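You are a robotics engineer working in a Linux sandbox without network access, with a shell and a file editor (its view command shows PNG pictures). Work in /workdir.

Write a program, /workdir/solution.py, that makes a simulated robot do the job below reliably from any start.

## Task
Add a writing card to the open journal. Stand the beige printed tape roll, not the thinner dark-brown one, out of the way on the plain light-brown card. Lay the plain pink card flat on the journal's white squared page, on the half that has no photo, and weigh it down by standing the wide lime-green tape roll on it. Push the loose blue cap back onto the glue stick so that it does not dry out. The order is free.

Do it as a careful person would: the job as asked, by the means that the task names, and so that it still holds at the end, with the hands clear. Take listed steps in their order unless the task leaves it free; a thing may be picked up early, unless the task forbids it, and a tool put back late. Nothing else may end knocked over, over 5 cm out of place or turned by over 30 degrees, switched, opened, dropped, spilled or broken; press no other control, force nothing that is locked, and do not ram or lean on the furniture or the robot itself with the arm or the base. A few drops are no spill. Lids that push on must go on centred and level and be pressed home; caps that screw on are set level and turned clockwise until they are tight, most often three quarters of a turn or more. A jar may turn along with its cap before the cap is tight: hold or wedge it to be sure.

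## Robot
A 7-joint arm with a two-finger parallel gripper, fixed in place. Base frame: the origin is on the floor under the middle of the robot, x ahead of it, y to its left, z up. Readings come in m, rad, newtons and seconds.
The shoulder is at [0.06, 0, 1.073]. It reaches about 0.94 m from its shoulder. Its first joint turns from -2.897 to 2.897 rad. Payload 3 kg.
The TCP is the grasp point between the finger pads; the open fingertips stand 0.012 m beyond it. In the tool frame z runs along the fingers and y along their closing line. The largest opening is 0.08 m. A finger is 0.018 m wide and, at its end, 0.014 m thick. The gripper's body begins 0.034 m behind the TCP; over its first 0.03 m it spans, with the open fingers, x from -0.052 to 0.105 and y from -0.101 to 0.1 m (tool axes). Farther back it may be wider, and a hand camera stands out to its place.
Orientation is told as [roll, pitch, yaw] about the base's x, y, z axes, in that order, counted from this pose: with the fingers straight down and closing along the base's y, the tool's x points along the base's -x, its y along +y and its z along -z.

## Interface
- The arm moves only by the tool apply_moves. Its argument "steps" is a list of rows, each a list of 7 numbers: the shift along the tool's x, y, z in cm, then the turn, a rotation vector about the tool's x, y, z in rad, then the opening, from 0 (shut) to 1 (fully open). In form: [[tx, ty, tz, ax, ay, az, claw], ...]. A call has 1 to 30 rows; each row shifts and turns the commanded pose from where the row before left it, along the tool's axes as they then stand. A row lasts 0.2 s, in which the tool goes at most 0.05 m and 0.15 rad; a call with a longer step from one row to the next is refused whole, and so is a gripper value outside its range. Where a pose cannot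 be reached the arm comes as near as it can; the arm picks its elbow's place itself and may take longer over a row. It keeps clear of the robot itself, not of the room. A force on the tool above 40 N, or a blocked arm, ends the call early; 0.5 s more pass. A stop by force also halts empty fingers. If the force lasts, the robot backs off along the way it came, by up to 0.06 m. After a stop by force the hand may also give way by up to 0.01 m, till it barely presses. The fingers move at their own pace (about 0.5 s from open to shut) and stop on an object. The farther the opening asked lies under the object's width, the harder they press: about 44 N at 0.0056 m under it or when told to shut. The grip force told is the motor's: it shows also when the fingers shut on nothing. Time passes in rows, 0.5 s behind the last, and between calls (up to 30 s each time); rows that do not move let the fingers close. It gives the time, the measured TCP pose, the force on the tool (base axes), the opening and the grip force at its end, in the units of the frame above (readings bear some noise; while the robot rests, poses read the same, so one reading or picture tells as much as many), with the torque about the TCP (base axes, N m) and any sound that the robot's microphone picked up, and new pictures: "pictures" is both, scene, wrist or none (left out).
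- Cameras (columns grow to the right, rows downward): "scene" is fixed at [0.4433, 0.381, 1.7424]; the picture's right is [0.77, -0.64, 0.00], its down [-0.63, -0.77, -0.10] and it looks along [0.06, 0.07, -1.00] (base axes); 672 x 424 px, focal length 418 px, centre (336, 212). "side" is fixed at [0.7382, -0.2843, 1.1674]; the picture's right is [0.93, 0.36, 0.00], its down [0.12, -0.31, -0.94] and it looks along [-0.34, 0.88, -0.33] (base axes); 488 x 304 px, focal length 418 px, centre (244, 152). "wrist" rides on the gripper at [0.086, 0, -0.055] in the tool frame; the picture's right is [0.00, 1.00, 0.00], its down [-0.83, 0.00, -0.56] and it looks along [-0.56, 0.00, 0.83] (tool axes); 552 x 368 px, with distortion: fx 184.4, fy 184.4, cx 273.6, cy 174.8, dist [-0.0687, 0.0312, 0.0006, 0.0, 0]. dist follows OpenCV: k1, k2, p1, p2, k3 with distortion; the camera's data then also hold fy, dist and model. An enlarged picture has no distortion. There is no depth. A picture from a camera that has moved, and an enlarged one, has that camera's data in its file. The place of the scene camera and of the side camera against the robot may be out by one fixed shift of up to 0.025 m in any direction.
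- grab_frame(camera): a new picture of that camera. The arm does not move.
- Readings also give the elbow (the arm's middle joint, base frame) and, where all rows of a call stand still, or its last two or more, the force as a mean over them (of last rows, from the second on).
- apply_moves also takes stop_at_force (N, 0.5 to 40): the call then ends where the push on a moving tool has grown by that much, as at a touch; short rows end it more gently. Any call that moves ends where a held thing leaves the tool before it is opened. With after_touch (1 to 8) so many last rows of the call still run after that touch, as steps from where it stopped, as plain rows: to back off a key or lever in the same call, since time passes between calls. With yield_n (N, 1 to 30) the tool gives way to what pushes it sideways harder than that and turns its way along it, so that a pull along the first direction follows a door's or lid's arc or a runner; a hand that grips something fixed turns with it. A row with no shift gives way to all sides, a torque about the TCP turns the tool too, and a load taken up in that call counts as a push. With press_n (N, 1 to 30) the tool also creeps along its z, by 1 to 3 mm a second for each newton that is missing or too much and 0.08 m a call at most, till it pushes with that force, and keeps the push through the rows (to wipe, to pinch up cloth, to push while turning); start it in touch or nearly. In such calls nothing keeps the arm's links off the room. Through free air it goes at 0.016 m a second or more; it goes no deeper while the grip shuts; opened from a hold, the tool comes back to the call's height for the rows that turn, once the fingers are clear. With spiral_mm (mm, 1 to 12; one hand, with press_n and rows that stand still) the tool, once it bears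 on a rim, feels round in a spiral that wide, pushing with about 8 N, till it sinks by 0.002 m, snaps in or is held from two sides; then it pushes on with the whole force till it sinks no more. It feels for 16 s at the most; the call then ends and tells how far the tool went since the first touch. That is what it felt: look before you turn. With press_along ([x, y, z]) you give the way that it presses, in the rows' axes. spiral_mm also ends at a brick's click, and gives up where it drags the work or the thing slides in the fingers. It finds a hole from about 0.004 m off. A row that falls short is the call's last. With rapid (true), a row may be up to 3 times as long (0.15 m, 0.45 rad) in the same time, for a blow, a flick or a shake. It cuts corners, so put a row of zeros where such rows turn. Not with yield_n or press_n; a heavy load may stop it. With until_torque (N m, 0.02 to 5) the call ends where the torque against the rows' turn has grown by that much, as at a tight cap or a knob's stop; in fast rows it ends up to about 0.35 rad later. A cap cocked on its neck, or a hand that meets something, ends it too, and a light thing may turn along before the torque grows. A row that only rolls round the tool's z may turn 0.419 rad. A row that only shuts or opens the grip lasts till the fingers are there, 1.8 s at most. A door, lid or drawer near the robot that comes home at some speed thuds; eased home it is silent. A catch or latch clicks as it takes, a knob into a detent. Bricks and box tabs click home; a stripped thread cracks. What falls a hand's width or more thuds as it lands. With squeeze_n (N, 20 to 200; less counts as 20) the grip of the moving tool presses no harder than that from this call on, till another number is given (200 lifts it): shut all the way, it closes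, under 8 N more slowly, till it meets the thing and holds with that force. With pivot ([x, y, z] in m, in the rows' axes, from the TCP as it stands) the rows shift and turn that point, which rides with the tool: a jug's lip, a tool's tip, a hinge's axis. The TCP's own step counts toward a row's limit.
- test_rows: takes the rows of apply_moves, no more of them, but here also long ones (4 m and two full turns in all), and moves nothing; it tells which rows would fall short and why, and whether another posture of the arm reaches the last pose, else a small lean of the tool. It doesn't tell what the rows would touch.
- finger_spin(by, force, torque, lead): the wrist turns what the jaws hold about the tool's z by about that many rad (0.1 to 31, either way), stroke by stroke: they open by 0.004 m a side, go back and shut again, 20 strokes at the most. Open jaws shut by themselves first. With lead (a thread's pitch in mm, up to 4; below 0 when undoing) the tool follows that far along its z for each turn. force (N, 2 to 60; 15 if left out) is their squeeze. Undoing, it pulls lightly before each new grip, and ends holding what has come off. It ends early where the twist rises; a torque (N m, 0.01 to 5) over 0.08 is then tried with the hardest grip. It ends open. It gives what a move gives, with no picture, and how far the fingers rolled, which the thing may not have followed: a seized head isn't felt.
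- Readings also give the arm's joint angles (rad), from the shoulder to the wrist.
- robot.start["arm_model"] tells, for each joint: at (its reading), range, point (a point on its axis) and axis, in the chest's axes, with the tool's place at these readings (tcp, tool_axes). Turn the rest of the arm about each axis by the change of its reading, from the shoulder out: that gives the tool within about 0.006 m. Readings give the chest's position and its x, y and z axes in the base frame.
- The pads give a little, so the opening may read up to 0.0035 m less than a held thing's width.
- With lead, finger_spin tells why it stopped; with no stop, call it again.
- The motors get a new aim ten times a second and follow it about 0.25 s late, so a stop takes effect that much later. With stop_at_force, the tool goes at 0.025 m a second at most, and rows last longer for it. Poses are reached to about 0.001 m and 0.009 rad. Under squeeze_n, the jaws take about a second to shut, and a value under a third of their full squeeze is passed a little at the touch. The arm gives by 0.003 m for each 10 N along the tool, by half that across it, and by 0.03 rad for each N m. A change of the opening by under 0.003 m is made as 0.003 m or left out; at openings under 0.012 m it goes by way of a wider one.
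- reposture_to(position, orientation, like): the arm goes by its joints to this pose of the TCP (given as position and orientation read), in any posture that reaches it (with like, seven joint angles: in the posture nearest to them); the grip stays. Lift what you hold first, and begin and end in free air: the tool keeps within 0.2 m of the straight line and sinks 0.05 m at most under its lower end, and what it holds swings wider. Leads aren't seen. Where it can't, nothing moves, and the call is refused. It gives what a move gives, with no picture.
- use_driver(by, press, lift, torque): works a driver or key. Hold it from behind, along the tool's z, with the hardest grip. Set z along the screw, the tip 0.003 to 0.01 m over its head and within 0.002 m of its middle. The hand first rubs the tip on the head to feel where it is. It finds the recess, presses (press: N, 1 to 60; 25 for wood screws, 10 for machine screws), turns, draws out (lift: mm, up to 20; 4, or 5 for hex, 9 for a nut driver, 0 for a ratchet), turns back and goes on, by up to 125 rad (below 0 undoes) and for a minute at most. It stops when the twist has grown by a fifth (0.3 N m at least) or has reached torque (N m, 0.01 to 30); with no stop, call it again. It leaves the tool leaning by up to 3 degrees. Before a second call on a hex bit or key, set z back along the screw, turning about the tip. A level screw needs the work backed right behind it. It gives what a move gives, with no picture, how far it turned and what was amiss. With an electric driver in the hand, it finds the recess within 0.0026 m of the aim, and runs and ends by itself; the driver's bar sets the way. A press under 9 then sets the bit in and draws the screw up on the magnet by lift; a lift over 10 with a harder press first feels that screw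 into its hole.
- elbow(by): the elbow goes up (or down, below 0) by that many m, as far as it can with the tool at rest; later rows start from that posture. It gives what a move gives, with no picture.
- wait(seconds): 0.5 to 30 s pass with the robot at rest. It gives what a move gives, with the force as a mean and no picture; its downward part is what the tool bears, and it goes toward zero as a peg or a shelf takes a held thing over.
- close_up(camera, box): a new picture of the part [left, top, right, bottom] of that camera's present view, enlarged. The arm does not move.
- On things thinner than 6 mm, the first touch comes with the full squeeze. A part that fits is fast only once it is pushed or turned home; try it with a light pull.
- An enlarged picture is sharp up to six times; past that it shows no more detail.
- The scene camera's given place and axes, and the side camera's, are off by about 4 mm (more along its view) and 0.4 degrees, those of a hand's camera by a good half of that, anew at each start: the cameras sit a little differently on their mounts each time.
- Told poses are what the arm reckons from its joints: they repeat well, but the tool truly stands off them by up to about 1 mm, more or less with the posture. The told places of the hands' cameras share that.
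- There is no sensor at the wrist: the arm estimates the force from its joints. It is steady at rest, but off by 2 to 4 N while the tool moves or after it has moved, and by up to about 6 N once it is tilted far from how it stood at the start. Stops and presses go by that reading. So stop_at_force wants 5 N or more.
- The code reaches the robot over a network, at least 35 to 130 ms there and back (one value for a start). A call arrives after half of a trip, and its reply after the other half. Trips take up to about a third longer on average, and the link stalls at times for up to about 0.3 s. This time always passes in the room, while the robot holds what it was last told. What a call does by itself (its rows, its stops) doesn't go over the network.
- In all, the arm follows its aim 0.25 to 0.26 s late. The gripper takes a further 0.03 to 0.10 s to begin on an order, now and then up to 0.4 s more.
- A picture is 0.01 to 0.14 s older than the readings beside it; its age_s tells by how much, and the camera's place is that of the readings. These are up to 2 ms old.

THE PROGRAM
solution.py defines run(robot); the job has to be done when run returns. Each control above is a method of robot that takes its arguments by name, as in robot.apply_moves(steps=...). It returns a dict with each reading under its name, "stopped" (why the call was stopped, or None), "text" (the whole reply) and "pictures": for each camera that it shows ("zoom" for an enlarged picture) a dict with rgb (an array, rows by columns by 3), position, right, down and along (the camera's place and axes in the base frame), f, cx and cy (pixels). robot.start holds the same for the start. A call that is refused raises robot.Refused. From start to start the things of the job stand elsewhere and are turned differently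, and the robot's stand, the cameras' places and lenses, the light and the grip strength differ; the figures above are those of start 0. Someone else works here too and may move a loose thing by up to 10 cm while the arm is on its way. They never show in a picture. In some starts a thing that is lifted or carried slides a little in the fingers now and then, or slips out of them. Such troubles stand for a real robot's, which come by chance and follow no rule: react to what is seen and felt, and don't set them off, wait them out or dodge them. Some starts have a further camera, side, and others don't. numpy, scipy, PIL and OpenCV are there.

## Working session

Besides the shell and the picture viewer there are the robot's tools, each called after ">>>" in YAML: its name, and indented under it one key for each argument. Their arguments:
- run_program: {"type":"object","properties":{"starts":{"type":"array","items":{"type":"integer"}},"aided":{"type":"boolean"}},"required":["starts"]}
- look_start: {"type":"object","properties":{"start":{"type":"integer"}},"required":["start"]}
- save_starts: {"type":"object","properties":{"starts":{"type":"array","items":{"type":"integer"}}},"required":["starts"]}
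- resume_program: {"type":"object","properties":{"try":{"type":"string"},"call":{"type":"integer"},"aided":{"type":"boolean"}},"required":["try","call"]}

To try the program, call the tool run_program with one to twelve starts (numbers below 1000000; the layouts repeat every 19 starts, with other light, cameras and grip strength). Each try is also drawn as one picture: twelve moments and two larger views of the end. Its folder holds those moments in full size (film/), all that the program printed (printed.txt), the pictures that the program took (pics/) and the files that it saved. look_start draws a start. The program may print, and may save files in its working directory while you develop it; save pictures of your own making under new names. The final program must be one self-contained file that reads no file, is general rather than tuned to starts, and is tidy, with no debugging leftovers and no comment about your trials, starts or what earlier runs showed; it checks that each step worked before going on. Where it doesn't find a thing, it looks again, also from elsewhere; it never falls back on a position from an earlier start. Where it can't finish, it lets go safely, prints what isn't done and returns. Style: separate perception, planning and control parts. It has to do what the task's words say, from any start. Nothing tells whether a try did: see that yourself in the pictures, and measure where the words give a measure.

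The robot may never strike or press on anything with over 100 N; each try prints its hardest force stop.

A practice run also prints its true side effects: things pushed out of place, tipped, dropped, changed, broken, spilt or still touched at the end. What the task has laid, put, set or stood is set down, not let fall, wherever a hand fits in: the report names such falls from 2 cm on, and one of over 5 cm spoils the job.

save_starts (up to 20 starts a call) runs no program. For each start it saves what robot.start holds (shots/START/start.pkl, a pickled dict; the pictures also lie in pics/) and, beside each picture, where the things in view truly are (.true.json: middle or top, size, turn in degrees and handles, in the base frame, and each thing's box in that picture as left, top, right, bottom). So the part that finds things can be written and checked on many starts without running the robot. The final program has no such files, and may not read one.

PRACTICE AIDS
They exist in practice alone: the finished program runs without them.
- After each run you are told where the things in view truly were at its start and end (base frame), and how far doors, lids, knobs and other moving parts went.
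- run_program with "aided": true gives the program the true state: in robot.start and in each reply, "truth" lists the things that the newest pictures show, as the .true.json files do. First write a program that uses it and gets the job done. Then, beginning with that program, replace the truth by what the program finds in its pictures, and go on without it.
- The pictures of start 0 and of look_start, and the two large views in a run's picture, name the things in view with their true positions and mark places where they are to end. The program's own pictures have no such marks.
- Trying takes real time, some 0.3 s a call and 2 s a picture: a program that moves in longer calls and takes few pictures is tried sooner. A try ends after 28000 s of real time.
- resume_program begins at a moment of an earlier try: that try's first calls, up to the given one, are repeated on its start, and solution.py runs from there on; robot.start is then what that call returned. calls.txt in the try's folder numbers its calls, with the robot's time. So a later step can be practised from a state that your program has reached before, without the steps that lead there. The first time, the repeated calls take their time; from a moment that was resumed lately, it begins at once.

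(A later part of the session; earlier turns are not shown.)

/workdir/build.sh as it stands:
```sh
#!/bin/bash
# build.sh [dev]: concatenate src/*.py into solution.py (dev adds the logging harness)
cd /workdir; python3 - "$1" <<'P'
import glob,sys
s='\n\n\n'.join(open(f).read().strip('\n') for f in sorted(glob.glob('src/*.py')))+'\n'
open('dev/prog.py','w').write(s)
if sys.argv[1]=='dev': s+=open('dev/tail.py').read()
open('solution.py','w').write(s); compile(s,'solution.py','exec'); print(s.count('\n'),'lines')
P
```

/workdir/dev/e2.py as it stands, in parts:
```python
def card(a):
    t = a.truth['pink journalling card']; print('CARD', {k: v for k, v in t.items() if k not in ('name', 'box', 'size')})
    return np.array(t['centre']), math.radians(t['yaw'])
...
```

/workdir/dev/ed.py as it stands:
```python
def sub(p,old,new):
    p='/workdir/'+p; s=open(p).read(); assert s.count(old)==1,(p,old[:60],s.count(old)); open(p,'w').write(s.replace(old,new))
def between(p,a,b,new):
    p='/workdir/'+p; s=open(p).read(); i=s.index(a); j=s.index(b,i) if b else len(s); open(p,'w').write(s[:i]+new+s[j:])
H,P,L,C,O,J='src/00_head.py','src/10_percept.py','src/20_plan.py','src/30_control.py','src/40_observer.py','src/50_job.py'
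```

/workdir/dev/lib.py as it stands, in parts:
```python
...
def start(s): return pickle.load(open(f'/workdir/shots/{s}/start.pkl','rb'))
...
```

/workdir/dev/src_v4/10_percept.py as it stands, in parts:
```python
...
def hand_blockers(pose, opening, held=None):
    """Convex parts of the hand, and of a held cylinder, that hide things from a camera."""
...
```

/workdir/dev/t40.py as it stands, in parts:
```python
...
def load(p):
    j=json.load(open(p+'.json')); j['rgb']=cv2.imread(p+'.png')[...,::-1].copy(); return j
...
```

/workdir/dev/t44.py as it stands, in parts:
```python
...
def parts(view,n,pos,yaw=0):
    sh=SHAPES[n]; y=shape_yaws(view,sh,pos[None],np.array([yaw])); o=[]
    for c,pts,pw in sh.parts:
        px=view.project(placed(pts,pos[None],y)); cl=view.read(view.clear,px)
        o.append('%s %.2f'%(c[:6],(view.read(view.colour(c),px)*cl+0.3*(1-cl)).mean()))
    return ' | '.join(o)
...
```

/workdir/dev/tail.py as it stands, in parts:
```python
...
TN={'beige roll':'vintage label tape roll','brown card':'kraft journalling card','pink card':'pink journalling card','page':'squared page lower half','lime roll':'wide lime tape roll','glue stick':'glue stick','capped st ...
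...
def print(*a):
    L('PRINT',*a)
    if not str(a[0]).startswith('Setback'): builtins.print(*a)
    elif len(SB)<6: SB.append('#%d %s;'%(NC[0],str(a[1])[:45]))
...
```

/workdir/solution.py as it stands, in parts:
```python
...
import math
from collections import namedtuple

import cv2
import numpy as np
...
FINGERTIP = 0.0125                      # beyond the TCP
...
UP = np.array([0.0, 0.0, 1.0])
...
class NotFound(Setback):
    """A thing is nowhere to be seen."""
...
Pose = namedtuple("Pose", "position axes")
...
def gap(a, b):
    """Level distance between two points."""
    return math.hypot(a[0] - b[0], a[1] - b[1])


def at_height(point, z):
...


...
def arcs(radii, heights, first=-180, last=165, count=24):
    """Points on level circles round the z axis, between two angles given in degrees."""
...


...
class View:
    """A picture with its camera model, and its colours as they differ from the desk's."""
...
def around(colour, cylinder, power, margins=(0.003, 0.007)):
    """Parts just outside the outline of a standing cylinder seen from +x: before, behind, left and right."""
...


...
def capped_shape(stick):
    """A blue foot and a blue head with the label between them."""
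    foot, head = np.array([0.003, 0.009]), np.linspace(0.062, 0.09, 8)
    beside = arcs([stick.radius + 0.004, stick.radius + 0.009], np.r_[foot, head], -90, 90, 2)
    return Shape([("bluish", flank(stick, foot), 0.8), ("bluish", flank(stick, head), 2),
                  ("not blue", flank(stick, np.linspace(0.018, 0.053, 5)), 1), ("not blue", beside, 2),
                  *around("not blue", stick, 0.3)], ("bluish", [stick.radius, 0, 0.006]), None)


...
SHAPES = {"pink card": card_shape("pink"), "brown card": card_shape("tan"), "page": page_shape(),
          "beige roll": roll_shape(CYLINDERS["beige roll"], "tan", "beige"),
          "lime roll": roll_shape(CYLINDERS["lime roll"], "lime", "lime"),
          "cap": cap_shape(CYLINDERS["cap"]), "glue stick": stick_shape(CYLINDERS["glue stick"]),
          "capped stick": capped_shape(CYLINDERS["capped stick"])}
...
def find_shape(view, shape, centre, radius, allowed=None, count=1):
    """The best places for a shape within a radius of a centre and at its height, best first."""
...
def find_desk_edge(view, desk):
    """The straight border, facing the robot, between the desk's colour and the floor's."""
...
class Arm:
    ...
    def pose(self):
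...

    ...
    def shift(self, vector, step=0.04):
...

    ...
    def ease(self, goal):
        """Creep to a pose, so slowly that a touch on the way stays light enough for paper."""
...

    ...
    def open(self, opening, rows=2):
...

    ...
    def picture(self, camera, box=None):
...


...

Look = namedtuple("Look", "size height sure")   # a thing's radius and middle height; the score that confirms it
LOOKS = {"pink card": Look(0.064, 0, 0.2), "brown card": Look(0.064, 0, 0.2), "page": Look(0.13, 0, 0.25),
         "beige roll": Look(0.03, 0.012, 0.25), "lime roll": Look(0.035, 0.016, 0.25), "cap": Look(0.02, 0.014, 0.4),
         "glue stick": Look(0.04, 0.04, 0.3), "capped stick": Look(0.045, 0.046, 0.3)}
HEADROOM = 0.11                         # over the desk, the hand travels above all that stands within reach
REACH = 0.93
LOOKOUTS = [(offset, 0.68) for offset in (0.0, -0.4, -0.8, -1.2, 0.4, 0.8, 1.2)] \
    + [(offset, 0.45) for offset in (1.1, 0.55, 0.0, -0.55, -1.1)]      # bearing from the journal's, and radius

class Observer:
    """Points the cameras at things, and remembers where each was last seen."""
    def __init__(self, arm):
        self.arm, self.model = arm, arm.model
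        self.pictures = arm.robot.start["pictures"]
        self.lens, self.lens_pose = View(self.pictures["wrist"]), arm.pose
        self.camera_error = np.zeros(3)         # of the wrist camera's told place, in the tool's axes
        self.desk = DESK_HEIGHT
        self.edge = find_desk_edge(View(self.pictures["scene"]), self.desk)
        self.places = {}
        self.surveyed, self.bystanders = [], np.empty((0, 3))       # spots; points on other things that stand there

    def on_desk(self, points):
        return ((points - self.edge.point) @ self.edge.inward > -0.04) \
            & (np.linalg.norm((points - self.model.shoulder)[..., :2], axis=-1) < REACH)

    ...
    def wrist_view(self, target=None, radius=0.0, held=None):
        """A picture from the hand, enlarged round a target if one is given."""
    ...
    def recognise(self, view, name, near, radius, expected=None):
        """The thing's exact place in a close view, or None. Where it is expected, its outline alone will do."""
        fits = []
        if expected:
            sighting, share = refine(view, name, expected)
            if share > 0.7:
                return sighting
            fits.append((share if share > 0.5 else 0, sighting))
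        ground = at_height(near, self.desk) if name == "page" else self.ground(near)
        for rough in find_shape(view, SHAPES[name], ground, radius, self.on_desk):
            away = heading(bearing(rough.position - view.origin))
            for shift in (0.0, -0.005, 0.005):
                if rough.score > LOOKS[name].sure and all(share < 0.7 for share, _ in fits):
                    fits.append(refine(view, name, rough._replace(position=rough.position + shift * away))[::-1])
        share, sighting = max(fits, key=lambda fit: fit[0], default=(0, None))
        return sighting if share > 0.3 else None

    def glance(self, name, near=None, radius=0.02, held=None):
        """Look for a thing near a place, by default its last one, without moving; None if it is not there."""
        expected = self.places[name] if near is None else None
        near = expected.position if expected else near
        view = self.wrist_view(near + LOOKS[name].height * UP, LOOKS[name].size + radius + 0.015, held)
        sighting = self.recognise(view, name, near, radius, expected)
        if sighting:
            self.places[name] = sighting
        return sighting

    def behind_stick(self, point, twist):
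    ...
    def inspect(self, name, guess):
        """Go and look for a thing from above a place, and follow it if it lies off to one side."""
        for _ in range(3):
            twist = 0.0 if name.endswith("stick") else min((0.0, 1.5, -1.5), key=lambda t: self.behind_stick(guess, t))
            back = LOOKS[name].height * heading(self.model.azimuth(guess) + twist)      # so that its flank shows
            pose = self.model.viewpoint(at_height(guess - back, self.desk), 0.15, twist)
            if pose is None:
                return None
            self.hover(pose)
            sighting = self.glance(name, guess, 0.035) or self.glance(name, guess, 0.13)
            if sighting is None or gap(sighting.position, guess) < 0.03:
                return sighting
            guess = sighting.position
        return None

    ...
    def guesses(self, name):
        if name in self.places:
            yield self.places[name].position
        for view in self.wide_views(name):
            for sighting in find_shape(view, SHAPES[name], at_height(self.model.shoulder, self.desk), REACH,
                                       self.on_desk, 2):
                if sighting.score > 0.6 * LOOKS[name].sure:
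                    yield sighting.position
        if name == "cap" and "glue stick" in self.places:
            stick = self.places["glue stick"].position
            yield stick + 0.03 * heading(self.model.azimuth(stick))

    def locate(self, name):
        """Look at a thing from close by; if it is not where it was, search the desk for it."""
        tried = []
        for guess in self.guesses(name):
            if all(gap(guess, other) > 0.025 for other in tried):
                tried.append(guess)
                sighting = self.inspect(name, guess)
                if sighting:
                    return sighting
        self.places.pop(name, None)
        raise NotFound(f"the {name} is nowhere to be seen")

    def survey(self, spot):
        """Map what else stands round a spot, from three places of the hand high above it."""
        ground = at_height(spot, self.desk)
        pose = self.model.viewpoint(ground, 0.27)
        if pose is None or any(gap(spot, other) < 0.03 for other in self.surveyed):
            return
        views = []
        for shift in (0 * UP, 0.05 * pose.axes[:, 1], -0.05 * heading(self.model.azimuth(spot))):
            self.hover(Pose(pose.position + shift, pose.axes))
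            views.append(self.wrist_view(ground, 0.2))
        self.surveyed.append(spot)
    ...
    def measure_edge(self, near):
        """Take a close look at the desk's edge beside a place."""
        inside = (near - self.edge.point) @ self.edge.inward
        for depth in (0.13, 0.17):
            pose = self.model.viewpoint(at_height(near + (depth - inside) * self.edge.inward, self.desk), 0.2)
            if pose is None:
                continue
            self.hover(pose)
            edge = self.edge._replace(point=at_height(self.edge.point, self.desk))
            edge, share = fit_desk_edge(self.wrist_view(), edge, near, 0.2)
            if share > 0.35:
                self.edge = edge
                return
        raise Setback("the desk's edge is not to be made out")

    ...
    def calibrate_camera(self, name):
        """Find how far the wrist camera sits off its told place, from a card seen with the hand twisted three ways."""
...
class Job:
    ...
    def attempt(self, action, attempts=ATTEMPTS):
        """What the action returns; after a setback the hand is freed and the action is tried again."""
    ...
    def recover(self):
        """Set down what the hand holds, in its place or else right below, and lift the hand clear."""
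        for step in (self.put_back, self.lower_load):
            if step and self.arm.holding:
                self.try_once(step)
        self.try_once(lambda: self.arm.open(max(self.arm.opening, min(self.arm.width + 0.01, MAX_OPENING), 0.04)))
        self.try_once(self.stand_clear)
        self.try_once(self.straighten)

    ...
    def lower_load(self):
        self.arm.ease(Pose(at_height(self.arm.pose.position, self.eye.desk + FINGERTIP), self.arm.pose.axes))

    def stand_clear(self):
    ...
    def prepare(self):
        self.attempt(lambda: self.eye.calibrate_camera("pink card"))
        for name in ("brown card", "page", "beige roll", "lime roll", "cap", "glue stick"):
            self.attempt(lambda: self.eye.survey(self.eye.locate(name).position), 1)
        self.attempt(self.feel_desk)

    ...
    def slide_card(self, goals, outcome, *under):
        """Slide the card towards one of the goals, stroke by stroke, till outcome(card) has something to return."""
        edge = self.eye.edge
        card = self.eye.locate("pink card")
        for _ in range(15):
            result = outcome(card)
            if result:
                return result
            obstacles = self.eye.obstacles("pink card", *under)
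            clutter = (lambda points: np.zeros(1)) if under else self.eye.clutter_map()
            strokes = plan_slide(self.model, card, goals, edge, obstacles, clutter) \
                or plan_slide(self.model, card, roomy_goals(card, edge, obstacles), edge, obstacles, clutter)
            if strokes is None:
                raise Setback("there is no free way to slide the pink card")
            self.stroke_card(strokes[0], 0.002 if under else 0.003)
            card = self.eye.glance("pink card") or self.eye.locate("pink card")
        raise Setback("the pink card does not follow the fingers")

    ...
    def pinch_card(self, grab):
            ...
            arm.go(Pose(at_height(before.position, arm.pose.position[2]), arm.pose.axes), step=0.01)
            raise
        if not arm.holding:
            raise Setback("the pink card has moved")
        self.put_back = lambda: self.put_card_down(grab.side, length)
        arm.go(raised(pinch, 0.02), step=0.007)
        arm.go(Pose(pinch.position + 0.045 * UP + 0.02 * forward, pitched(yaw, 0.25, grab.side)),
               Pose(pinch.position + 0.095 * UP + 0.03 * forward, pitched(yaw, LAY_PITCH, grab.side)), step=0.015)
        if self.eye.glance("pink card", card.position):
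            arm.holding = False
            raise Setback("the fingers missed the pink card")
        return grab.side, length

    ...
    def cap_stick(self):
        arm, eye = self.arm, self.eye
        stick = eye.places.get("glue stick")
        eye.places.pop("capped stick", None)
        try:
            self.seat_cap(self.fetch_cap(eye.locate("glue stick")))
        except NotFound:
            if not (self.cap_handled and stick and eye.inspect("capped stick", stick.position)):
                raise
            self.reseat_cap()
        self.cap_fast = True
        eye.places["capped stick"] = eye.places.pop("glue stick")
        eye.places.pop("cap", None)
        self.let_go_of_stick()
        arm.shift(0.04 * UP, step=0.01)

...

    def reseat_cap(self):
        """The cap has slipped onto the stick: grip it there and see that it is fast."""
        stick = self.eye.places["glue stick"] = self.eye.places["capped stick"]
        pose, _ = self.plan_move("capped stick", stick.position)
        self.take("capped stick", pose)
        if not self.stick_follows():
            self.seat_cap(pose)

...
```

View /workdir/dev/neg.png

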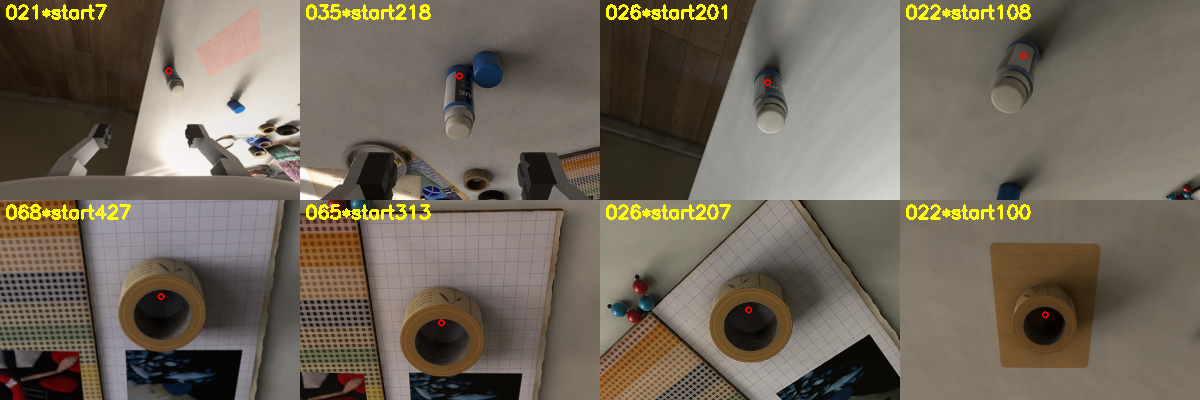

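```bash
cd /workdir && grep -h -A4 "^measure_edge" runs/06[4-8]*/log.txt runs/070*/log.txt | grep -e "->" | sed 's/np.float64//g' | awk '{printf "%.3f %.2f; ", substr($2,3), $3}' ; echo; grep -n "inspect(\|glance(\|recognise(" src/*.py | cut -c1-150
python3 - <<'E'
import sys; sys.path.insert(0,'dev')
from ed import *
sub(O,'''Look = namedtuple("Look", "size height sure")   # a thing's radius and middle height; the score that confirms it
LOOKS = {"pink card": Look(0.064, 0, 0.2), "brown card": Look(0.064, 0, 0.2), "page": Look(0.13, 0, 0.25),
         "beige roll": Look(0.03, 0.012, 0.25), "lime roll": Look(0.035, 0.016, 0.25), "cap": Look(0.02, 0.014, 0.4),
         "glue stick": Look(0.04, 0.04, 0.3), "capped stick": Look(0.045, 0.046, 0.3)}
''','''# A thing's radius and middle height; the scores from which a sighting may be the thing, and surely is.
Look = namedtuple("Look", "size height likely sure")
LOOKS = {"pink card": Look(0.064, 0, 0.2, 0.4), "brown card": Look(0.064, 0, 0.2, 0.65),
         "page": Look(0.13, 0, 0.25, 0.41), "beige roll": Look(0.03, 0.012, 0.18, 0.29),
         "lime roll": Look(0.035, 0.016, 0.25, 0.3), "cap": Look(0.02, 0.014, 0.4, 0.4),
         "glue stick": Look(0.04, 0.04, 0.25, 0.42), "capped stick": Look(0.045, 0.046, 0.3, 0.5)}
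''')
sub(O,'''        self.edge = find_desk_edge(View(self.pictures["scene"]), self.desk)
''','''        self.edge = find_desk_edge(View(self.pictures["scene"]), self.desk)
        self.edge_doubt = FIXED_CAMERA_DOUBT
''')
sub(O,'''REACH = 0.93
''','''REACH = 0.93
FIXED_CAMERA_DOUBT = 0.05               # by how much a place seen from a fixed camera may be off
''')
sub(O,'''    def on_desk(self, points):
        return ((points - self.edge.point) @ self.edge.inward > -0.04) \\
''','''    def on_desk(self, points, doubt):
        return ((points - self.edge.point) @ self.edge.inward > -doubt) \\
''')
sub(O,'''find_shape(view, SHAPES[name], ground, radius, self.on_desk):''','''find_shape(view, SHAPES[name], ground, radius, partial(self.on_desk, doubt=self.edge_doubt)):''')
sub(O,'''if rough.score > LOOKS[name].sure and all''','''if rough.score > LOOKS[name].likely and all''')
sub(O,'''    def glance(self, name, near=None, radius=0.02, held=None):
        """Look for a thing near a place, by default its last one, without moving; None if it is not there."""
        expected = self.places[name] if near is None else None
        near = expected.position if expected else near
        view = self.wrist_view(near + LOOKS[name].height * UP, LOOKS[name].size + radius + 0.015, held)
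        sighting = self.recognise(view, name, near, radius, expected)
        if sighting:
            self.places[name] = sighting
        return sighting
''','''    def spot(self, name, near, radius=0.02, held=None, expected=None):
        """Look for a thing near a place, without moving; None if it is not there."""
        view = self.wrist_view(near + LOOKS[name].height * UP, LOOKS[name].size + radius + 0.015, held)
        return self.recognise(view, name, near, radius, expected)

    def glance(self, name, radius=0.02, held=None):
        """Look for a thing at its last place, without moving; None if it is not there."""
        known = self.places[name]
        sighting = self.spot(name, known.position, radius, held, known)
        if sighting:
            self.places[name] = sighting
        return sighting

    def convinces(self, name, sighting):
        """Whether a sighting is sure, or else lies where the thing was before."""
        known = self.places.get(name)
        return sighting is not None and (sighting.score > LOOKS[name].sure
                                         or known is not None and gap(known.position, sighting.position) < 0.02)
''')
sub(O,'''            sighting = self.glance(name, guess, 0.035) or self.glance(name, guess, 0.13)
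''','''            sighting = self.spot(name, guess, 0.035)
            if not self.convinces(name, sighting):
                sighting = self.spot(name, guess, 0.13) or sighting
''')
sub(O,'''                                       self.on_desk, 2):
                if sighting.score > 0.6 * LOOKS[name].sure:''','''                                       partial(self.on_desk, doubt=FIXED_CAMERA_DOUBT), 2):
                if sighting.score > 0.6 * LOOKS[name].likely:''')
sub(O,'''        """Look at a thing from close by; if it is not where it was, search the desk for it."""
        tried = []
        for guess in self.guesses(name):
            if all(gap(guess, other) > 0.025 for other in tried):
                tried.append(guess)
                sighting = self.inspect(name, guess)
                if sighting:
                    return sighting
        self.places.pop(name, None)
        raise NotFound(f"the {name} is nowhere to be seen")
''','''        """Look at a thing from close by; if it is not where it was, search the desk for it."""
        sighting = self.search(name)
        if sighting is None:
            self.places.pop(name, None)
            raise NotFound(f"the {name} is nowhere to be seen")
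        self.places[name] = sighting
        return sighting

    def search(self, name):
        """The first sighting that convinces; if the whole desk offers none, the best one, seen once more."""
        tried, doubtful = [], []
        for guess in self.guesses(name):
            if all(gap(guess, other) > 0.025 for other in tried):
                tried.append(guess)
                sighting = self.inspect(name, guess)
                if self.convinces(name, sighting):
                    return sighting
                if sighting:
                    doubtful.append(sighting)
        return self.inspect(name, max(doubtful, key=lambda seen: seen.score).position) if doubtful else None
''')
sub(O,'''                self.edge = edge
                return''','''                self.edge, self.edge_doubt = edge, 0.005
                return''')
sub(H,'''from collections import namedtuple
''','''from collections import namedtuple
from functools import partial
''')
sub(J,'''        if self.eye.glance("pink card", card.position):''','''        if self.eye.spot("pink card", card.position):''')
sub(J,'''        self.attempt(lambda: self.eye.calibrate_camera("pink card"))
''','''        self.attempt(lambda: self.eye.calibrate_camera("pink card"))
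        self.attempt(lambda: self.eye.measure_edge(self.eye.places["pink card"].position), 1)
''')
sub(J,'''        self.arm.ease(Pose(at_height(self.arm.pose.position, self.eye.desk + FINGERTIP), self.arm.pose.axes))
''','''        edge = self.eye.edge
        self.arm.shift(max(0.0, 0.05 - (self.arm.pose.position - edge.point) @ edge.inward) * edge.inward, step=0.01)
        self.arm.ease(Pose(at_height(self.arm.pose.position, self.eye.desk + FINGERTIP), self.arm.pose.axes))
''')
sub(J,'''in its place or else right below, and''','''in its place or else on the desk below, and''')
sub(J,'''            if not (self.cap_handled and stick and eye.inspect("capped stick", stick.position)):
                raise
            self.reseat_cap()
''','''            capped = self.cap_handled and stick and eye.inspect("capped stick", stick.position)
            if not capped:
                raise
            self.reseat_cap(capped)
''')
sub(J,'''    def reseat_cap(self):
        """The cap has slipped onto the stick: grip it there and see that it is fast."""
        stick = self.eye.places["glue stick"] = self.eye.places["capped stick"]
''','''    def reseat_cap(self, stick):
        """The cap has slipped onto the stick: grip it there and see that it is fast."""
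        self.eye.places["glue stick"] = self.eye.places["capped stick"] = stick
''')
sub(P,'''                  *around("not blue", stick, 0.3)], ("bluish", [stick.radius, 0, 0.006]), None)''','''                  *around("not blue", stick, 0.3), ("desk", arcs([stick.radius + 0.008], [0], -90, 90, 9), 0.5)],
                 ("bluish", [stick.radius, 0, 0.006]), None)''')
E
./build.sh; awk 'length>120' solution.py; grep -n "glance(" src/*.py | grep -v 'glance("[a-z ]*")\|glance(name)\|glance(card_name)'
```

```text
0.249 89.95; 0.352 44.79; 0.201 -0.24; 0.351 44.75; 0.352 44.79; 0.351 44.73; 0.251 90.08; 0.250 89.95; 0.353 44.51; 0.252 89.88; 0.250 89.89; 0.251 -0.18; 0.351 44.75; 
src/40_observer.py:53:    def recognise(self, view, name, near, radius, expected=None):
src/40_observer.py:70:    def glance(self, name, near=None, radius=0.02, held=None):
src/40_observer.py:75:        sighting = self.recognise(view, name, near, radius, expected)
src/40_observer.py:88:    def inspect(self, name, guess):
src/40_observer.py:97:            sighting = self.glance(name, guess, 0.035) or self.glance(name, guess, 0.13)
src/40_observer.py:139:                sighting = self.inspect(name, guess)
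src/40_observer.py:170:            seen = self.recognise(view, "cap", cap.position, 0.02, cap)
src/40_observer.py:204:            seen = self.recognise(view, name, card.position, 0.02)
src/50_job.py:171:                seen = self.eye.glance(name)
src/50_job.py:220:        seen = self.eye.glance(card_name, held=CYLINDERS[name])
src/50_job.py:230:        card = self.eye.glance(card_name) or self.eye.locate(card_name)
src/50_job.py:240:            page = self.eye.glance("page") or page
src/50_job.py:274:            card = self.eye.glance("pink card") or self.eye.locate("pink card")
src/50_job.py:281:        seen = self.eye.glance("pink card")
src/50_job.py:318:            seen = self.eye.glance("pink card")
src/50_job.py:333:        if self.eye.glance("pink card", card.position):
src/50_job.py:348:            page = self.eye.glance("page", radius=0.11) or page
src/50_job.py:370:            if not (self.cap_handled and stick and eye.inspect("capped stick", stick.position)):
src/50_job.py:418:        before = eye.glance("glue stick", held=HELD_CAP) or eye.places["glue stick"]
src/50_job.py:420:        after = eye.glance("glue stick", held=HELD_CAP)
src/50_job.py:489:            stick = eye.glance("glue stick", held=HELD_CAP)
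1947 lines
src/40_observer.py:79:    def glance(self, name, radius=0.02, held=None):
src/50_job.py:223:        seen = self.eye.glance(card_name, held=CYLINDERS[name])
src/50_job.py:351:            page = self.eye.glance("page", radius=0.11) or page
src/50_job.py:422:        before = eye.glance("glue stick", held=HELD_CAP) or eye.places["glue stick"]
src/50_job.py:424:        after = eye.glance("glue stick", held=HELD_CAP)
src/50_job.py:493:            stick = eye.glance("glue stick", held=HELD_CAP)
```

```bash
cd /workdir && grep -n "Sighting(" src/10_percept.py | cut -c1-150; cat > dev/t45.py <<'E'
import pickle,numpy as np,glob,sys
sys.path.insert(0,'/workdir')
from solution import *
P=pickle.load(open('dev/t41.pkl','rb')); R=pickle.load(open('dev/t43.pkl','rb'))
n='capped stick'; base=SHAPES[n]
pos=[];cache={}
for r in P:
    if r[2]==n:
        if r[0] not in cache: cache={r[0]:{v['call']:v for v in pickle.load(open(r[0],'rb'))}}
        v=cache[r[0]][r[1]]; pose=Pose(*v['pose']); pos.append((View(v['pic'],pose.axes@v['error'],hand_blockers(pose,v['width'])),at_height(v['truth']['glue stick']['centre'],0.75)))
neg=[]
for r in R:
    if r[2]==n and r[3]>0.18:
        v=pickle.load(open(r[0],'rb'))['views'][r[1]]; pose=Pose(*v['pose']); neg.append((View(v['pic'],np.zeros(3),hand_blockers(pose,v['width'])),r[6]))
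for pw in (0,0.3,0.5):
    sh=base._replace(parts=base.parts[:-1]+[(*base.parts[-1][:2],pw)])
    f=lambda L,r:sorted(round(float(max([s.score for s in find_shape(v,sh,p,r)] or [0])),2) for v,p in L)
    print(pw,f(pos,0.02)[:6],f(neg,0.05)[::-1][:6])
E
python3 dev/t45.py
```

```text
227:    return Sighting(place[:3], place[3], scores.max())
283:    return Sighting(numbers[:3], numbers[3], sighting.score), share
296:    return Sighting(at_height(numbers, z), numbers[2], sighting.score), share
0 [0.61, 0.61, 0.62, 0.63, 0.63, 0.63] [0.94, 0.91, 0.75, 0.72, 0.72]
0.3 [0.58, 0.59, 0.6, 0.62, 0.63, 0.63] [0.64, 0.53, 0.49, 0.42, 0.38]
0.5 [0.56, 0.57, 0.59, 0.61, 0.62, 0.62] [0.57, 0.45, 0.29, 0.28, 0.21]
```

```bash
cd /workdir && python3 - <<'E'
import sys; sys.path.insert(0,'dev')
from ed import *
sub(P,'[0], -90, 90, 9), 0.5)],','[0], -90, 90, 9), 0.3)],')
sub(O,'Look(0.045, 0.046, 0.3, 0.5)','Look(0.045, 0.046, 0.3, 0.65)')
E
cat > dev/y14.py <<'E'

# experiment: the false candidates are inspected first
_g=Observer.guesses
def guesses(self,name):
    if name not in self.places:
        views=[View(p) for c,p in self.arm.robot.start['pictures'].items() if c!='wrist']
        f=partial(self.on_desk,doubt=0.05); c=at_height(self.model.shoulder,self.desk)
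        best=max((s for v in views+[View(self.arm.picture('scene'))] for s in find_shape(v,SHAPES[name],c,REACH,f,1)),key=lambda s:s.score)
        for v in views:
            for s in find_shape(v,SHAPES[name],c,REACH,f,3):
                if gap(s.position,best.position)>0.2 and s.score>0.1: L('FALSEGUESS',name,s.position); yield s.position
    yield from _g(self,name)
Observer.guesses=guesses
_s=Observer.search
def search(self,name):
    r=_s(self,name); t=TRUTH.get(TN[name]); e=r and t and gap(r.position,t.get('centre',t.get('top')))
    if r is None or t is None or e>0.012: builtins.print('WRONG',name,r and (r.position,r.score))
    return r
Observer.search=search
E
./build.sh dev; cat solution.py dev/y14.py > s.tmp && mv s.tmp solution.py
```

```text
2016 lines
```

>>> run_program:
  starts: [1055,1051,1039,1035,427]
  aided: true

```text
start 1055: the program ran to its end; ended at 22 s after 14 calls; force stops 0; side effects: none; picture: runs/073_start1055/film.png
truly, at the start (base frame, m): vintage label tape roll middle [0.48, 0.678, 0.767], turned -7.0 degrees; kraft journalling card middle [0.286, 0.458, 0.75], turned 129.0 degrees; pink journalling card middle [0.415, 0.345, 0.75], turned -33.0 degrees; squared page lower half top [0.471, 0.699, 0.754], turned 2.0 degrees; wide lime tape roll middle [0.209, 0.731, 0.766], turned 157.0 degrees; glue stick middle [0.579, 0.323, 0.79], turned -175.0 degrees; pen cap middle [0.16, 0.549, 0.756], turned 2.0 degrees; black journal pen middle [0.106, 0.547, 0.755], turned 2.0 degrees; glue cap middle [0.66, 0.49, 0.764], turned 0.0 degrees; meadow sticker photo middle [0.077, 0.616, 0.751], turned 0.0 degrees
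truly, at the end (base frame, m): vintage label tape roll middle [0.48, 0.678, 0.767], turned -7.0 degrees; kraft journalling card middle [0.286, 0.458, 0.75], turned 129.0 degrees; pink journalling card middle [0.415, 0.345, 0.75], turned -33.0 degrees; squared page lower half top [0.471, 0.699, 0.754], turned 2.0 degrees; wide lime tape roll middle [0.209, 0.731, 0.766], turned 157.0 degrees; glue stick middle [0.579, 0.323, 0.79], turned -175.0 degrees; glue cap middle [0.66, 0.49, 0.764], turned 0.0 degrees; double-sided tape roll middle [0.838, 0.588, 0.754], turned -93.0 degrees
truly, parts that move: squared page turns from 0 (shut) to 180 (open) degrees: 180 at the start, 180 to 180 on the way, 180 at the end; journal front cover turns from 0 (shut) to 180 (open) degrees: 180 at the start, 180 to 180 on the way, 180 at the end
inspect
    sighting = self.spot(name, guess, 0.035)
  File "solution.py", line 1270, in spot
    return self.recognise(view, name, near, radius, expected)
           ~~~~~~~~~~~~~~^^^^^^^^^^^^^^^^^^^^^^^^^^^^^^^^^^^^
  File "solution.py", line 1983, in recognise
    f=find_shape(view,SHAPES[name],self.ground(near),radius,self.on_desk); L('  #%d'%NC[0],'SEE',name,'None r',radius,f and round(f[0].score,2))
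  File "solution.py", line 320, in find_shape
    spots = spots[allowed(spots)]
                  ~~~~~~~^^^^^^^
TypeError: Observer.on_desk() missing 1 required positional argument: 'doubt'

start 1051: the program ran to its end; ended at 32 s after 24 calls; force stops 0; side effects: none; picture: runs/073_start1051/film.png
truly, at the start (base frame, m): vintage label tape roll middle [0.671, -0.399, 0.767], turned -7.0 degrees; kraft journalling card middle [0.431, -0.242, 0.75], turned 106.0 degrees; pink journalling card middle [0.32, -0.307, 0.75], turned 177.0 degrees; squared page lower half top [0.649, -0.421, 0.754], turned -88.0 degrees; wide lime tape roll middle [0.681, -0.159, 0.766], turned 67.0 degrees; glue stick middle [0.296, -0.636, 0.79], turned -10.0 degrees; pen cap middle [0.499, -0.11, 0.756], turned -88.0 degrees; black journal pen middle [0.497, -0.056, 0.755], turned -88.0 degrees; bead page marker middle [0.592, -0.471, 0.755], turned to 0.4 degrees (shut -100.0, open 100.0)
truly, at the end (base frame, m): vintage label tape roll middle [0.671, -0.399, 0.767], turned -7.0 degrees; kraft journalling card middle [0.431, -0.242, 0.75], turned 106.0 degrees; pink journalling card middle [0.32, -0.307, 0.75], turned 177.0 degrees; squared page lower half top [0.649, -0.421, 0.754], turned -88.0 degrees; wide lime tape roll middle [0.681, -0.159, 0.766], turned 67.0 degrees; glue stick middle [0.296, -0.636, 0.79], turned -10.0 degrees; glue cap middle [0.44, -0.61, 0.764], turned -90.0 degrees; double-sided tape roll middle [0.538, -0.788, 0.754], turned 177.0 degrees; botanical book page middle [0.608, -0.778, 0.75], its own corners [[0.52, -0.74, 0.75], [0.555, -0.858, 0.75], [0.697, -0.816, 0.75], [0.662, -0.698, 0.75]], 100% lying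 open; playground photo middle [0.611, -0.758, 0.751], its own corners [[0.549, -0.731, 0.751], [0.563, -0.806, 0.751], [0.673, -0.785, 0.751], [0.659, -0.71, 0.751]], 100% lying open; small kraft tape roll middle [0.61, -0.673, 0.756], turned -168.0 degrees; poem page middle [0.635, -0.856, 0.751], its own corners [[0.583, -0.745, 0.751], [0.516, -0.885, 0.75], [0.687, -0.965, 0.763], [0.755, -0.828, 0.75]], 100% lying open; navy tape roll middle [0.665, -0.744, 0.757], turned -74.0 degrees; charcoal tape roll middle [0.682, -0.792, 0.761], turned -27.0 degrees; black tape roll middle [0.669, -0.667, 0.756], turned 145.0 degrees
truly, parts that move: bead page marker turns from -100 (shut) to 100 (open) degrees: 0.4 at the start, 0.4 to 0.4 on the way, 0.4 at the end; bead page marker turns from -100 (shut) to 100 (open) degrees: 0.4 at the start, 0.4 to 0.4 on the way, 0.4 at the end; bead page marker turns from -100 (shut) to 100 (open) degrees: 0.4 at the start, 0.4 to 0.4 on the way, 0.4 at the end; squared page turns from 0 (shut) to 180 (open) degrees: 180 at the start, 180 to 180 on the way, 180 at the end; journal front cover turns from 0 (shut) to 180 (open) degrees: 180 at the start, 180 to 180 on the way, 180 at the end
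inspect
    sighting = self.spot(name, guess, 0.035)
  File "solution.py", line 1270, in spot
    return self.recognise(view, name, near, radius, expected)
           ~~~~~~~~~~~~~~^^^^^^^^^^^^^^^^^^^^^^^^^^^^^^^^^^^^
  File "solution.py", line 1983, in recognise
    f=find_shape(view,SHAPES[name],self.ground(near),radius,self.on_desk); L('  #%d'%NC[0],'SEE',name,'None r',radius,f and round(f[0].score,2))
  File "solution.py", line 320, in find_shape
    spots = spots[allowed(spots)]
                  ~~~~~~~^^^^^^^
TypeError: Observer.on_desk() missing 1 required positional argument: 'doubt'

start 1039: the program ran to its end; ended at 22 s after 14 calls; force stops 0; side effects: none; picture: runs/073_start1039/film.png
truly, at the start (base frame, m): vintage label tape roll middle [0.689, -0.349, 0.767], turned 79.0 degrees; kraft journalling card middle [0.44, -0.197, 0.75], turned 116.0 degrees; pink journalling card middle [0.314, -0.337, 0.75], turned 58.0 degrees; squared page lower half top [0.699, -0.371, 0.754], turned -88.0 degrees; wide lime tape roll middle [0.731, -0.109, 0.766], turned 67.0 degrees; glue stick middle [0.404, -0.423, 0.79], turned 107.0 degrees
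truly, at the end (base frame, m): vintage label tape roll middle [0.689, -0.349, 0.767], turned 79.0 degrees; kraft journalling card middle [0.44, -0.197, 0.75], turned 116.0 degrees; pink journalling card middle [0.314, -0.337, 0.75], turned 58.0 degrees; squared page lower half top [0.699, -0.371, 0.754], turned -88.0 degrees; wide lime tape roll middle [0.731, -0.109, 0.766], turned 67.0 degrees; glue stick middle [0.404, -0.423, 0.79], turned 107.0 degrees; glue cap middle [0.49, -0.56, 0.764], turned -90.0 degrees; pen cap middle [0.549, -0.06, 0.756], turned -88.0 degrees
truly, parts that move: bead page marker turns from -100 (shut) to 100 (open) degrees: 0.4 at the start, 0.4 to 0.4 on the way, 0.4 at the end; bead page marker turns from -100 (shut) to 100 (open) degrees: 0.4 at the start, 0.4 to 0.4 on the way, 0.4 at the end; squared page turns from 0 (shut) to 180 (open) degrees: 180 at the start, 180 to 180 on the way, 180 at the end; journal front cover turns from 0 (shut) to 180 (open) degrees: 180 at the start, 180 to 180 on the way, 180 at the end; checked page turns from 0 (shut) to 180 (open) degrees: -0 at the start, -0 to -0 on the way, -0 at the end; tea-stained page turns from 0 (shut) to 180 (open) degrees: -0 at the start, -0 to -0 on the way, -0 at the end
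inspect
    sighting = self.spot(name, guess, 0.035)
  File "solution.py", line 1270, in spot
    return self.recognise(view, name, near, radius, expected)
           ~~~~~~~~~~~~~~^^^^^^^^^^^^^^^^^^^^^^^^^^^^^^^^^^^^
  File "solution.py", line 1983, in recognise
    f=find_shape(view,SHAPES[name],self.ground(near),radius,self.on_desk); L('  #%d'%NC[0],'SEE',name,'None r',radius,f and round(f[0].score,2))
  File "solution.py", line 320, in find_shape
    spots = spots[allowed(spots)]
                  ~~~~~~~^^^^^^^
TypeError: Observer.on_desk() missing 1 required positional argument: 'doubt'

start 1035: the program ran to its end; ended at 21 s after 14 calls; force stops 0; side effects: none; picture: runs/073_start1035/film.png
truly, at the start (base frame, m): vintage label tape roll middle [0.597, 0.552, 0.767], turned 152.0 degrees; kraft journalling card middle [0.228, 0.458, 0.75], turned -107.0 degrees; pink journalling card middle [0.327, 0.315, 0.75], turned 86.0 degrees; squared page lower half top [0.58, 0.551, 0.754], turned -43.0 degrees; wide lime tape roll middle [0.417, 0.758, 0.766], turned 112.0 degrees; glue stick middle [0.637, -0.063, 0.79], turned -111.0 degrees; glue cap middle [0.566, 0.269, 0.764], turned -45.0 degrees; double-sided tape roll middle [0.761, 0.212, 0.754], turned -138.0 degrees; small kraft tape roll middle [0.731, 0.345, 0.756], turned -123.0 degrees; playground photo middle [0.791, 0.286, 0.751], its own corners [[0.728, 0.261, 0.751], [0.791, 0.218, 0.751], [0.854, 0.31, 0.751], [0.791, 0.353, 0.751]], 100% lying open; botanical book page middle [0.803, 0.269, 0.75], its own corners [[0.714, 0.233, 0.75], [0.822, 0.175, 0.75], [0.893, 0.305, 0.75], [0.785, 0.364, 0.75]], 100% lying open; bead page marker middle [0.587, 0.464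, 0.755], turned to 0.4 degrees (shut -100.0, open 100.0)
truly, at the end (base frame, m): vintage label tape roll middle [0.597, 0.552, 0.767], turned 152.0 degrees; kraft journalling card middle [0.228, 0.458, 0.75], turned -107.0 degrees; pink journalling card middle [0.327, 0.315, 0.75], turned 86.0 degrees; squared page lower half top [0.58, 0.551, 0.754], turned -43.0 degrees; wide lime tape roll middle [0.417, 0.758, 0.766], turned 112.0 degrees; glue stick middle [0.637, -0.063, 0.79], turned -111.0 degrees; glue cap middle [0.566, 0.269, 0.764], turned -45.0 degrees; double-sided tape roll middle [0.761, 0.212, 0.754], turned -138.0 degrees
truly, parts that move: bead page marker turns from -100 (shut) to 100 (open) degrees: 0.4 at the start, 0.4 to 0.4 on the way, 0.4 at the end; bead page marker turns from -100 (shut) to 100 (open) degrees: 0.4 at the start, 0.4 to 0.4 on the way, 0.4 at the end; bead page marker turns from -100 (shut) to 100 (open) degrees: 0.4 at the start, 0.4 to 0.4 on the way, 0.4 at the end; squared page turns from 0 (shut) to 180 (open) degrees: 180 at the start, 180 to 180 on the way, 180 at the end; journal front cover turns from 0 (shut) to 180 (open) degrees: 180 at the start, 180 to 180 on the way, 180 at the end; checked page turns from 0 (shut) to 180 (open) degrees: -0 at the start, -0 to -0 on the way, -0 at the end; tea-stained page turns from 0 (shut) to 180 (open) degrees: -0 at the start, -0 to -0 on the way, -0 at the end
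inspect
    sighting = self.spot(name, guess, 0.035)
  File "solution.py", line 1270, in spot
    return self.recognise(view, name, near, radius, expected)
           ~~~~~~~~~~~~~~^^^^^^^^^^^^^^^^^^^^^^^^^^^^^^^^^^^^
  File "solution.py", line 1983, in recognise
    f=find_shape(view,SHAPES[name],self.ground(near),radius,self.on_desk); L('  #%d'%NC[0],'SEE',name,'None r',radius,f and round(f[0].score,2))
  File "solution.py", line 320, in find_shape
    spots = spots[allowed(spots)]
                  ~~~~~~~^^^^^^^
TypeError: Observer.on_desk() missing 1 required positional argument: 'doubt'

start 427: the program ran to its end; ended at 31 s after 28 calls; force stops 0; side effects: none; picture: runs/073_start427/film.png
truly, at the start (base frame, m): vintage label tape roll middle [0.598, 0.552, 0.767], turned 152.0 degrees; kraft journalling card middle [0.228, 0.457, 0.75], turned -107.0 degrees; pink journalling card middle [0.327, 0.315, 0.75], turned 86.0 degrees; squared page lower half top [0.58, 0.55, 0.754], turned -43.0 degrees; wide lime tape roll middle [0.417, 0.758, 0.766], turned 112.0 degrees; glue stick middle [0.637, -0.063, 0.79], turned -111.0 degrees; glue cap middle [0.566, 0.269, 0.764], turned -45.0 degrees; small kraft tape roll middle [0.731, 0.344, 0.756], turned -123.0 degrees
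truly, at the end (base frame, m): vintage label tape roll middle [0.598, 0.552, 0.767], turned 152.0 degrees; kraft journalling card middle [0.228, 0.457, 0.75], turned -107.0 degrees; pink journalling card middle [0.327, 0.315, 0.75], turned 86.0 degrees; squared page lower half top [0.58, 0.55, 0.754], turned -43.0 degrees; wide lime tape roll middle [0.417, 0.758, 0.766], turned 112.0 degrees; glue stick middle [0.637, -0.063, 0.79], turned -111.0 degrees; floral washi strip middle [0.298, 0.822, 0.751], turned -44.0 degrees; star washi strip middle [0.324, 0.847, 0.751], turned -46.0 degrees; meadow sticker photo middle [0.243, 0.77, 0.751], turned -45.0 degrees; sticker liner board middle [0.258, 0.845, 0.751], turned -45.0 degrees; word sticker middle [0.363, 0.873, 0.751], turned -45.0 degrees; vintage washi strip middle [0.235, 0.885, 0.751], turned -43.0 degrees; beach sticker photo middle [0.183, 0.829, 0.751], turned -45.0 degrees; word sticker middle [0.325, 0.911, 0.751], turned -45.0 degrees; navy washi strip middle [0.26, 0.911, 0.751], turned -45.0 degrees; black journal pen middle [0.214, 0.701, 0.755], turned -43.0 degrees
truly, parts that move: squared page turns from 0 (shut) to 180 (open) degrees: 180 at the start, 180 to 180 on the way, 180 at the end; journal front cover turns from 0 (shut) to 180 (open) degrees: 180 at the start, 180 to 180 on the way, 180 at the end; checked page turns from 0 (shut) to 180 (open) degrees: -0 at the start, -0 to -0 on the way, -0 at the end; tea-stained page turns from 0 (shut) to 180 (open) degrees: -0 at the start, -0 to -0 on the way, -0 at the end; blue page turns from 0 (shut) to 180 (open) degrees: -0 at the start, -0 to -0 on the way, -0 at the end
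sighting
               ~~~~~~~~~^^^^^^^^^^^^^^^^^^^
  File "solution.py", line 1270, in spot
    return self.recognise(view, name, near, radius, expected)
           ~~~~~~~~~~~~~~^^^^^^^^^^^^^^^^^^^^^^^^^^^^^^^^^^^^
  File "solution.py", line 1983, in recognise
    f=find_shape(view,SHAPES[name],self.ground(near),radius,self.on_desk); L('  #%d'%NC[0],'SEE',name,'None r',radius,f and round(f[0].score,2))
  File "solution.py", line 320, in find_shape
    spots = spots[allowed(spots)]
                  ~~~~~~~^^^^^^^
TypeError: Observer.on_desk() missing 1 required positional argument: 'doubt'
```

```bash
cd /workdir && sed -i 's/radius,self.on_desk); L(/radius); L(/' dev/tail.py && ./build.sh dev; cat solution.py dev/y14.py > s.tmp && mv s.tmp solution.py
```

```text
2016 lines
```

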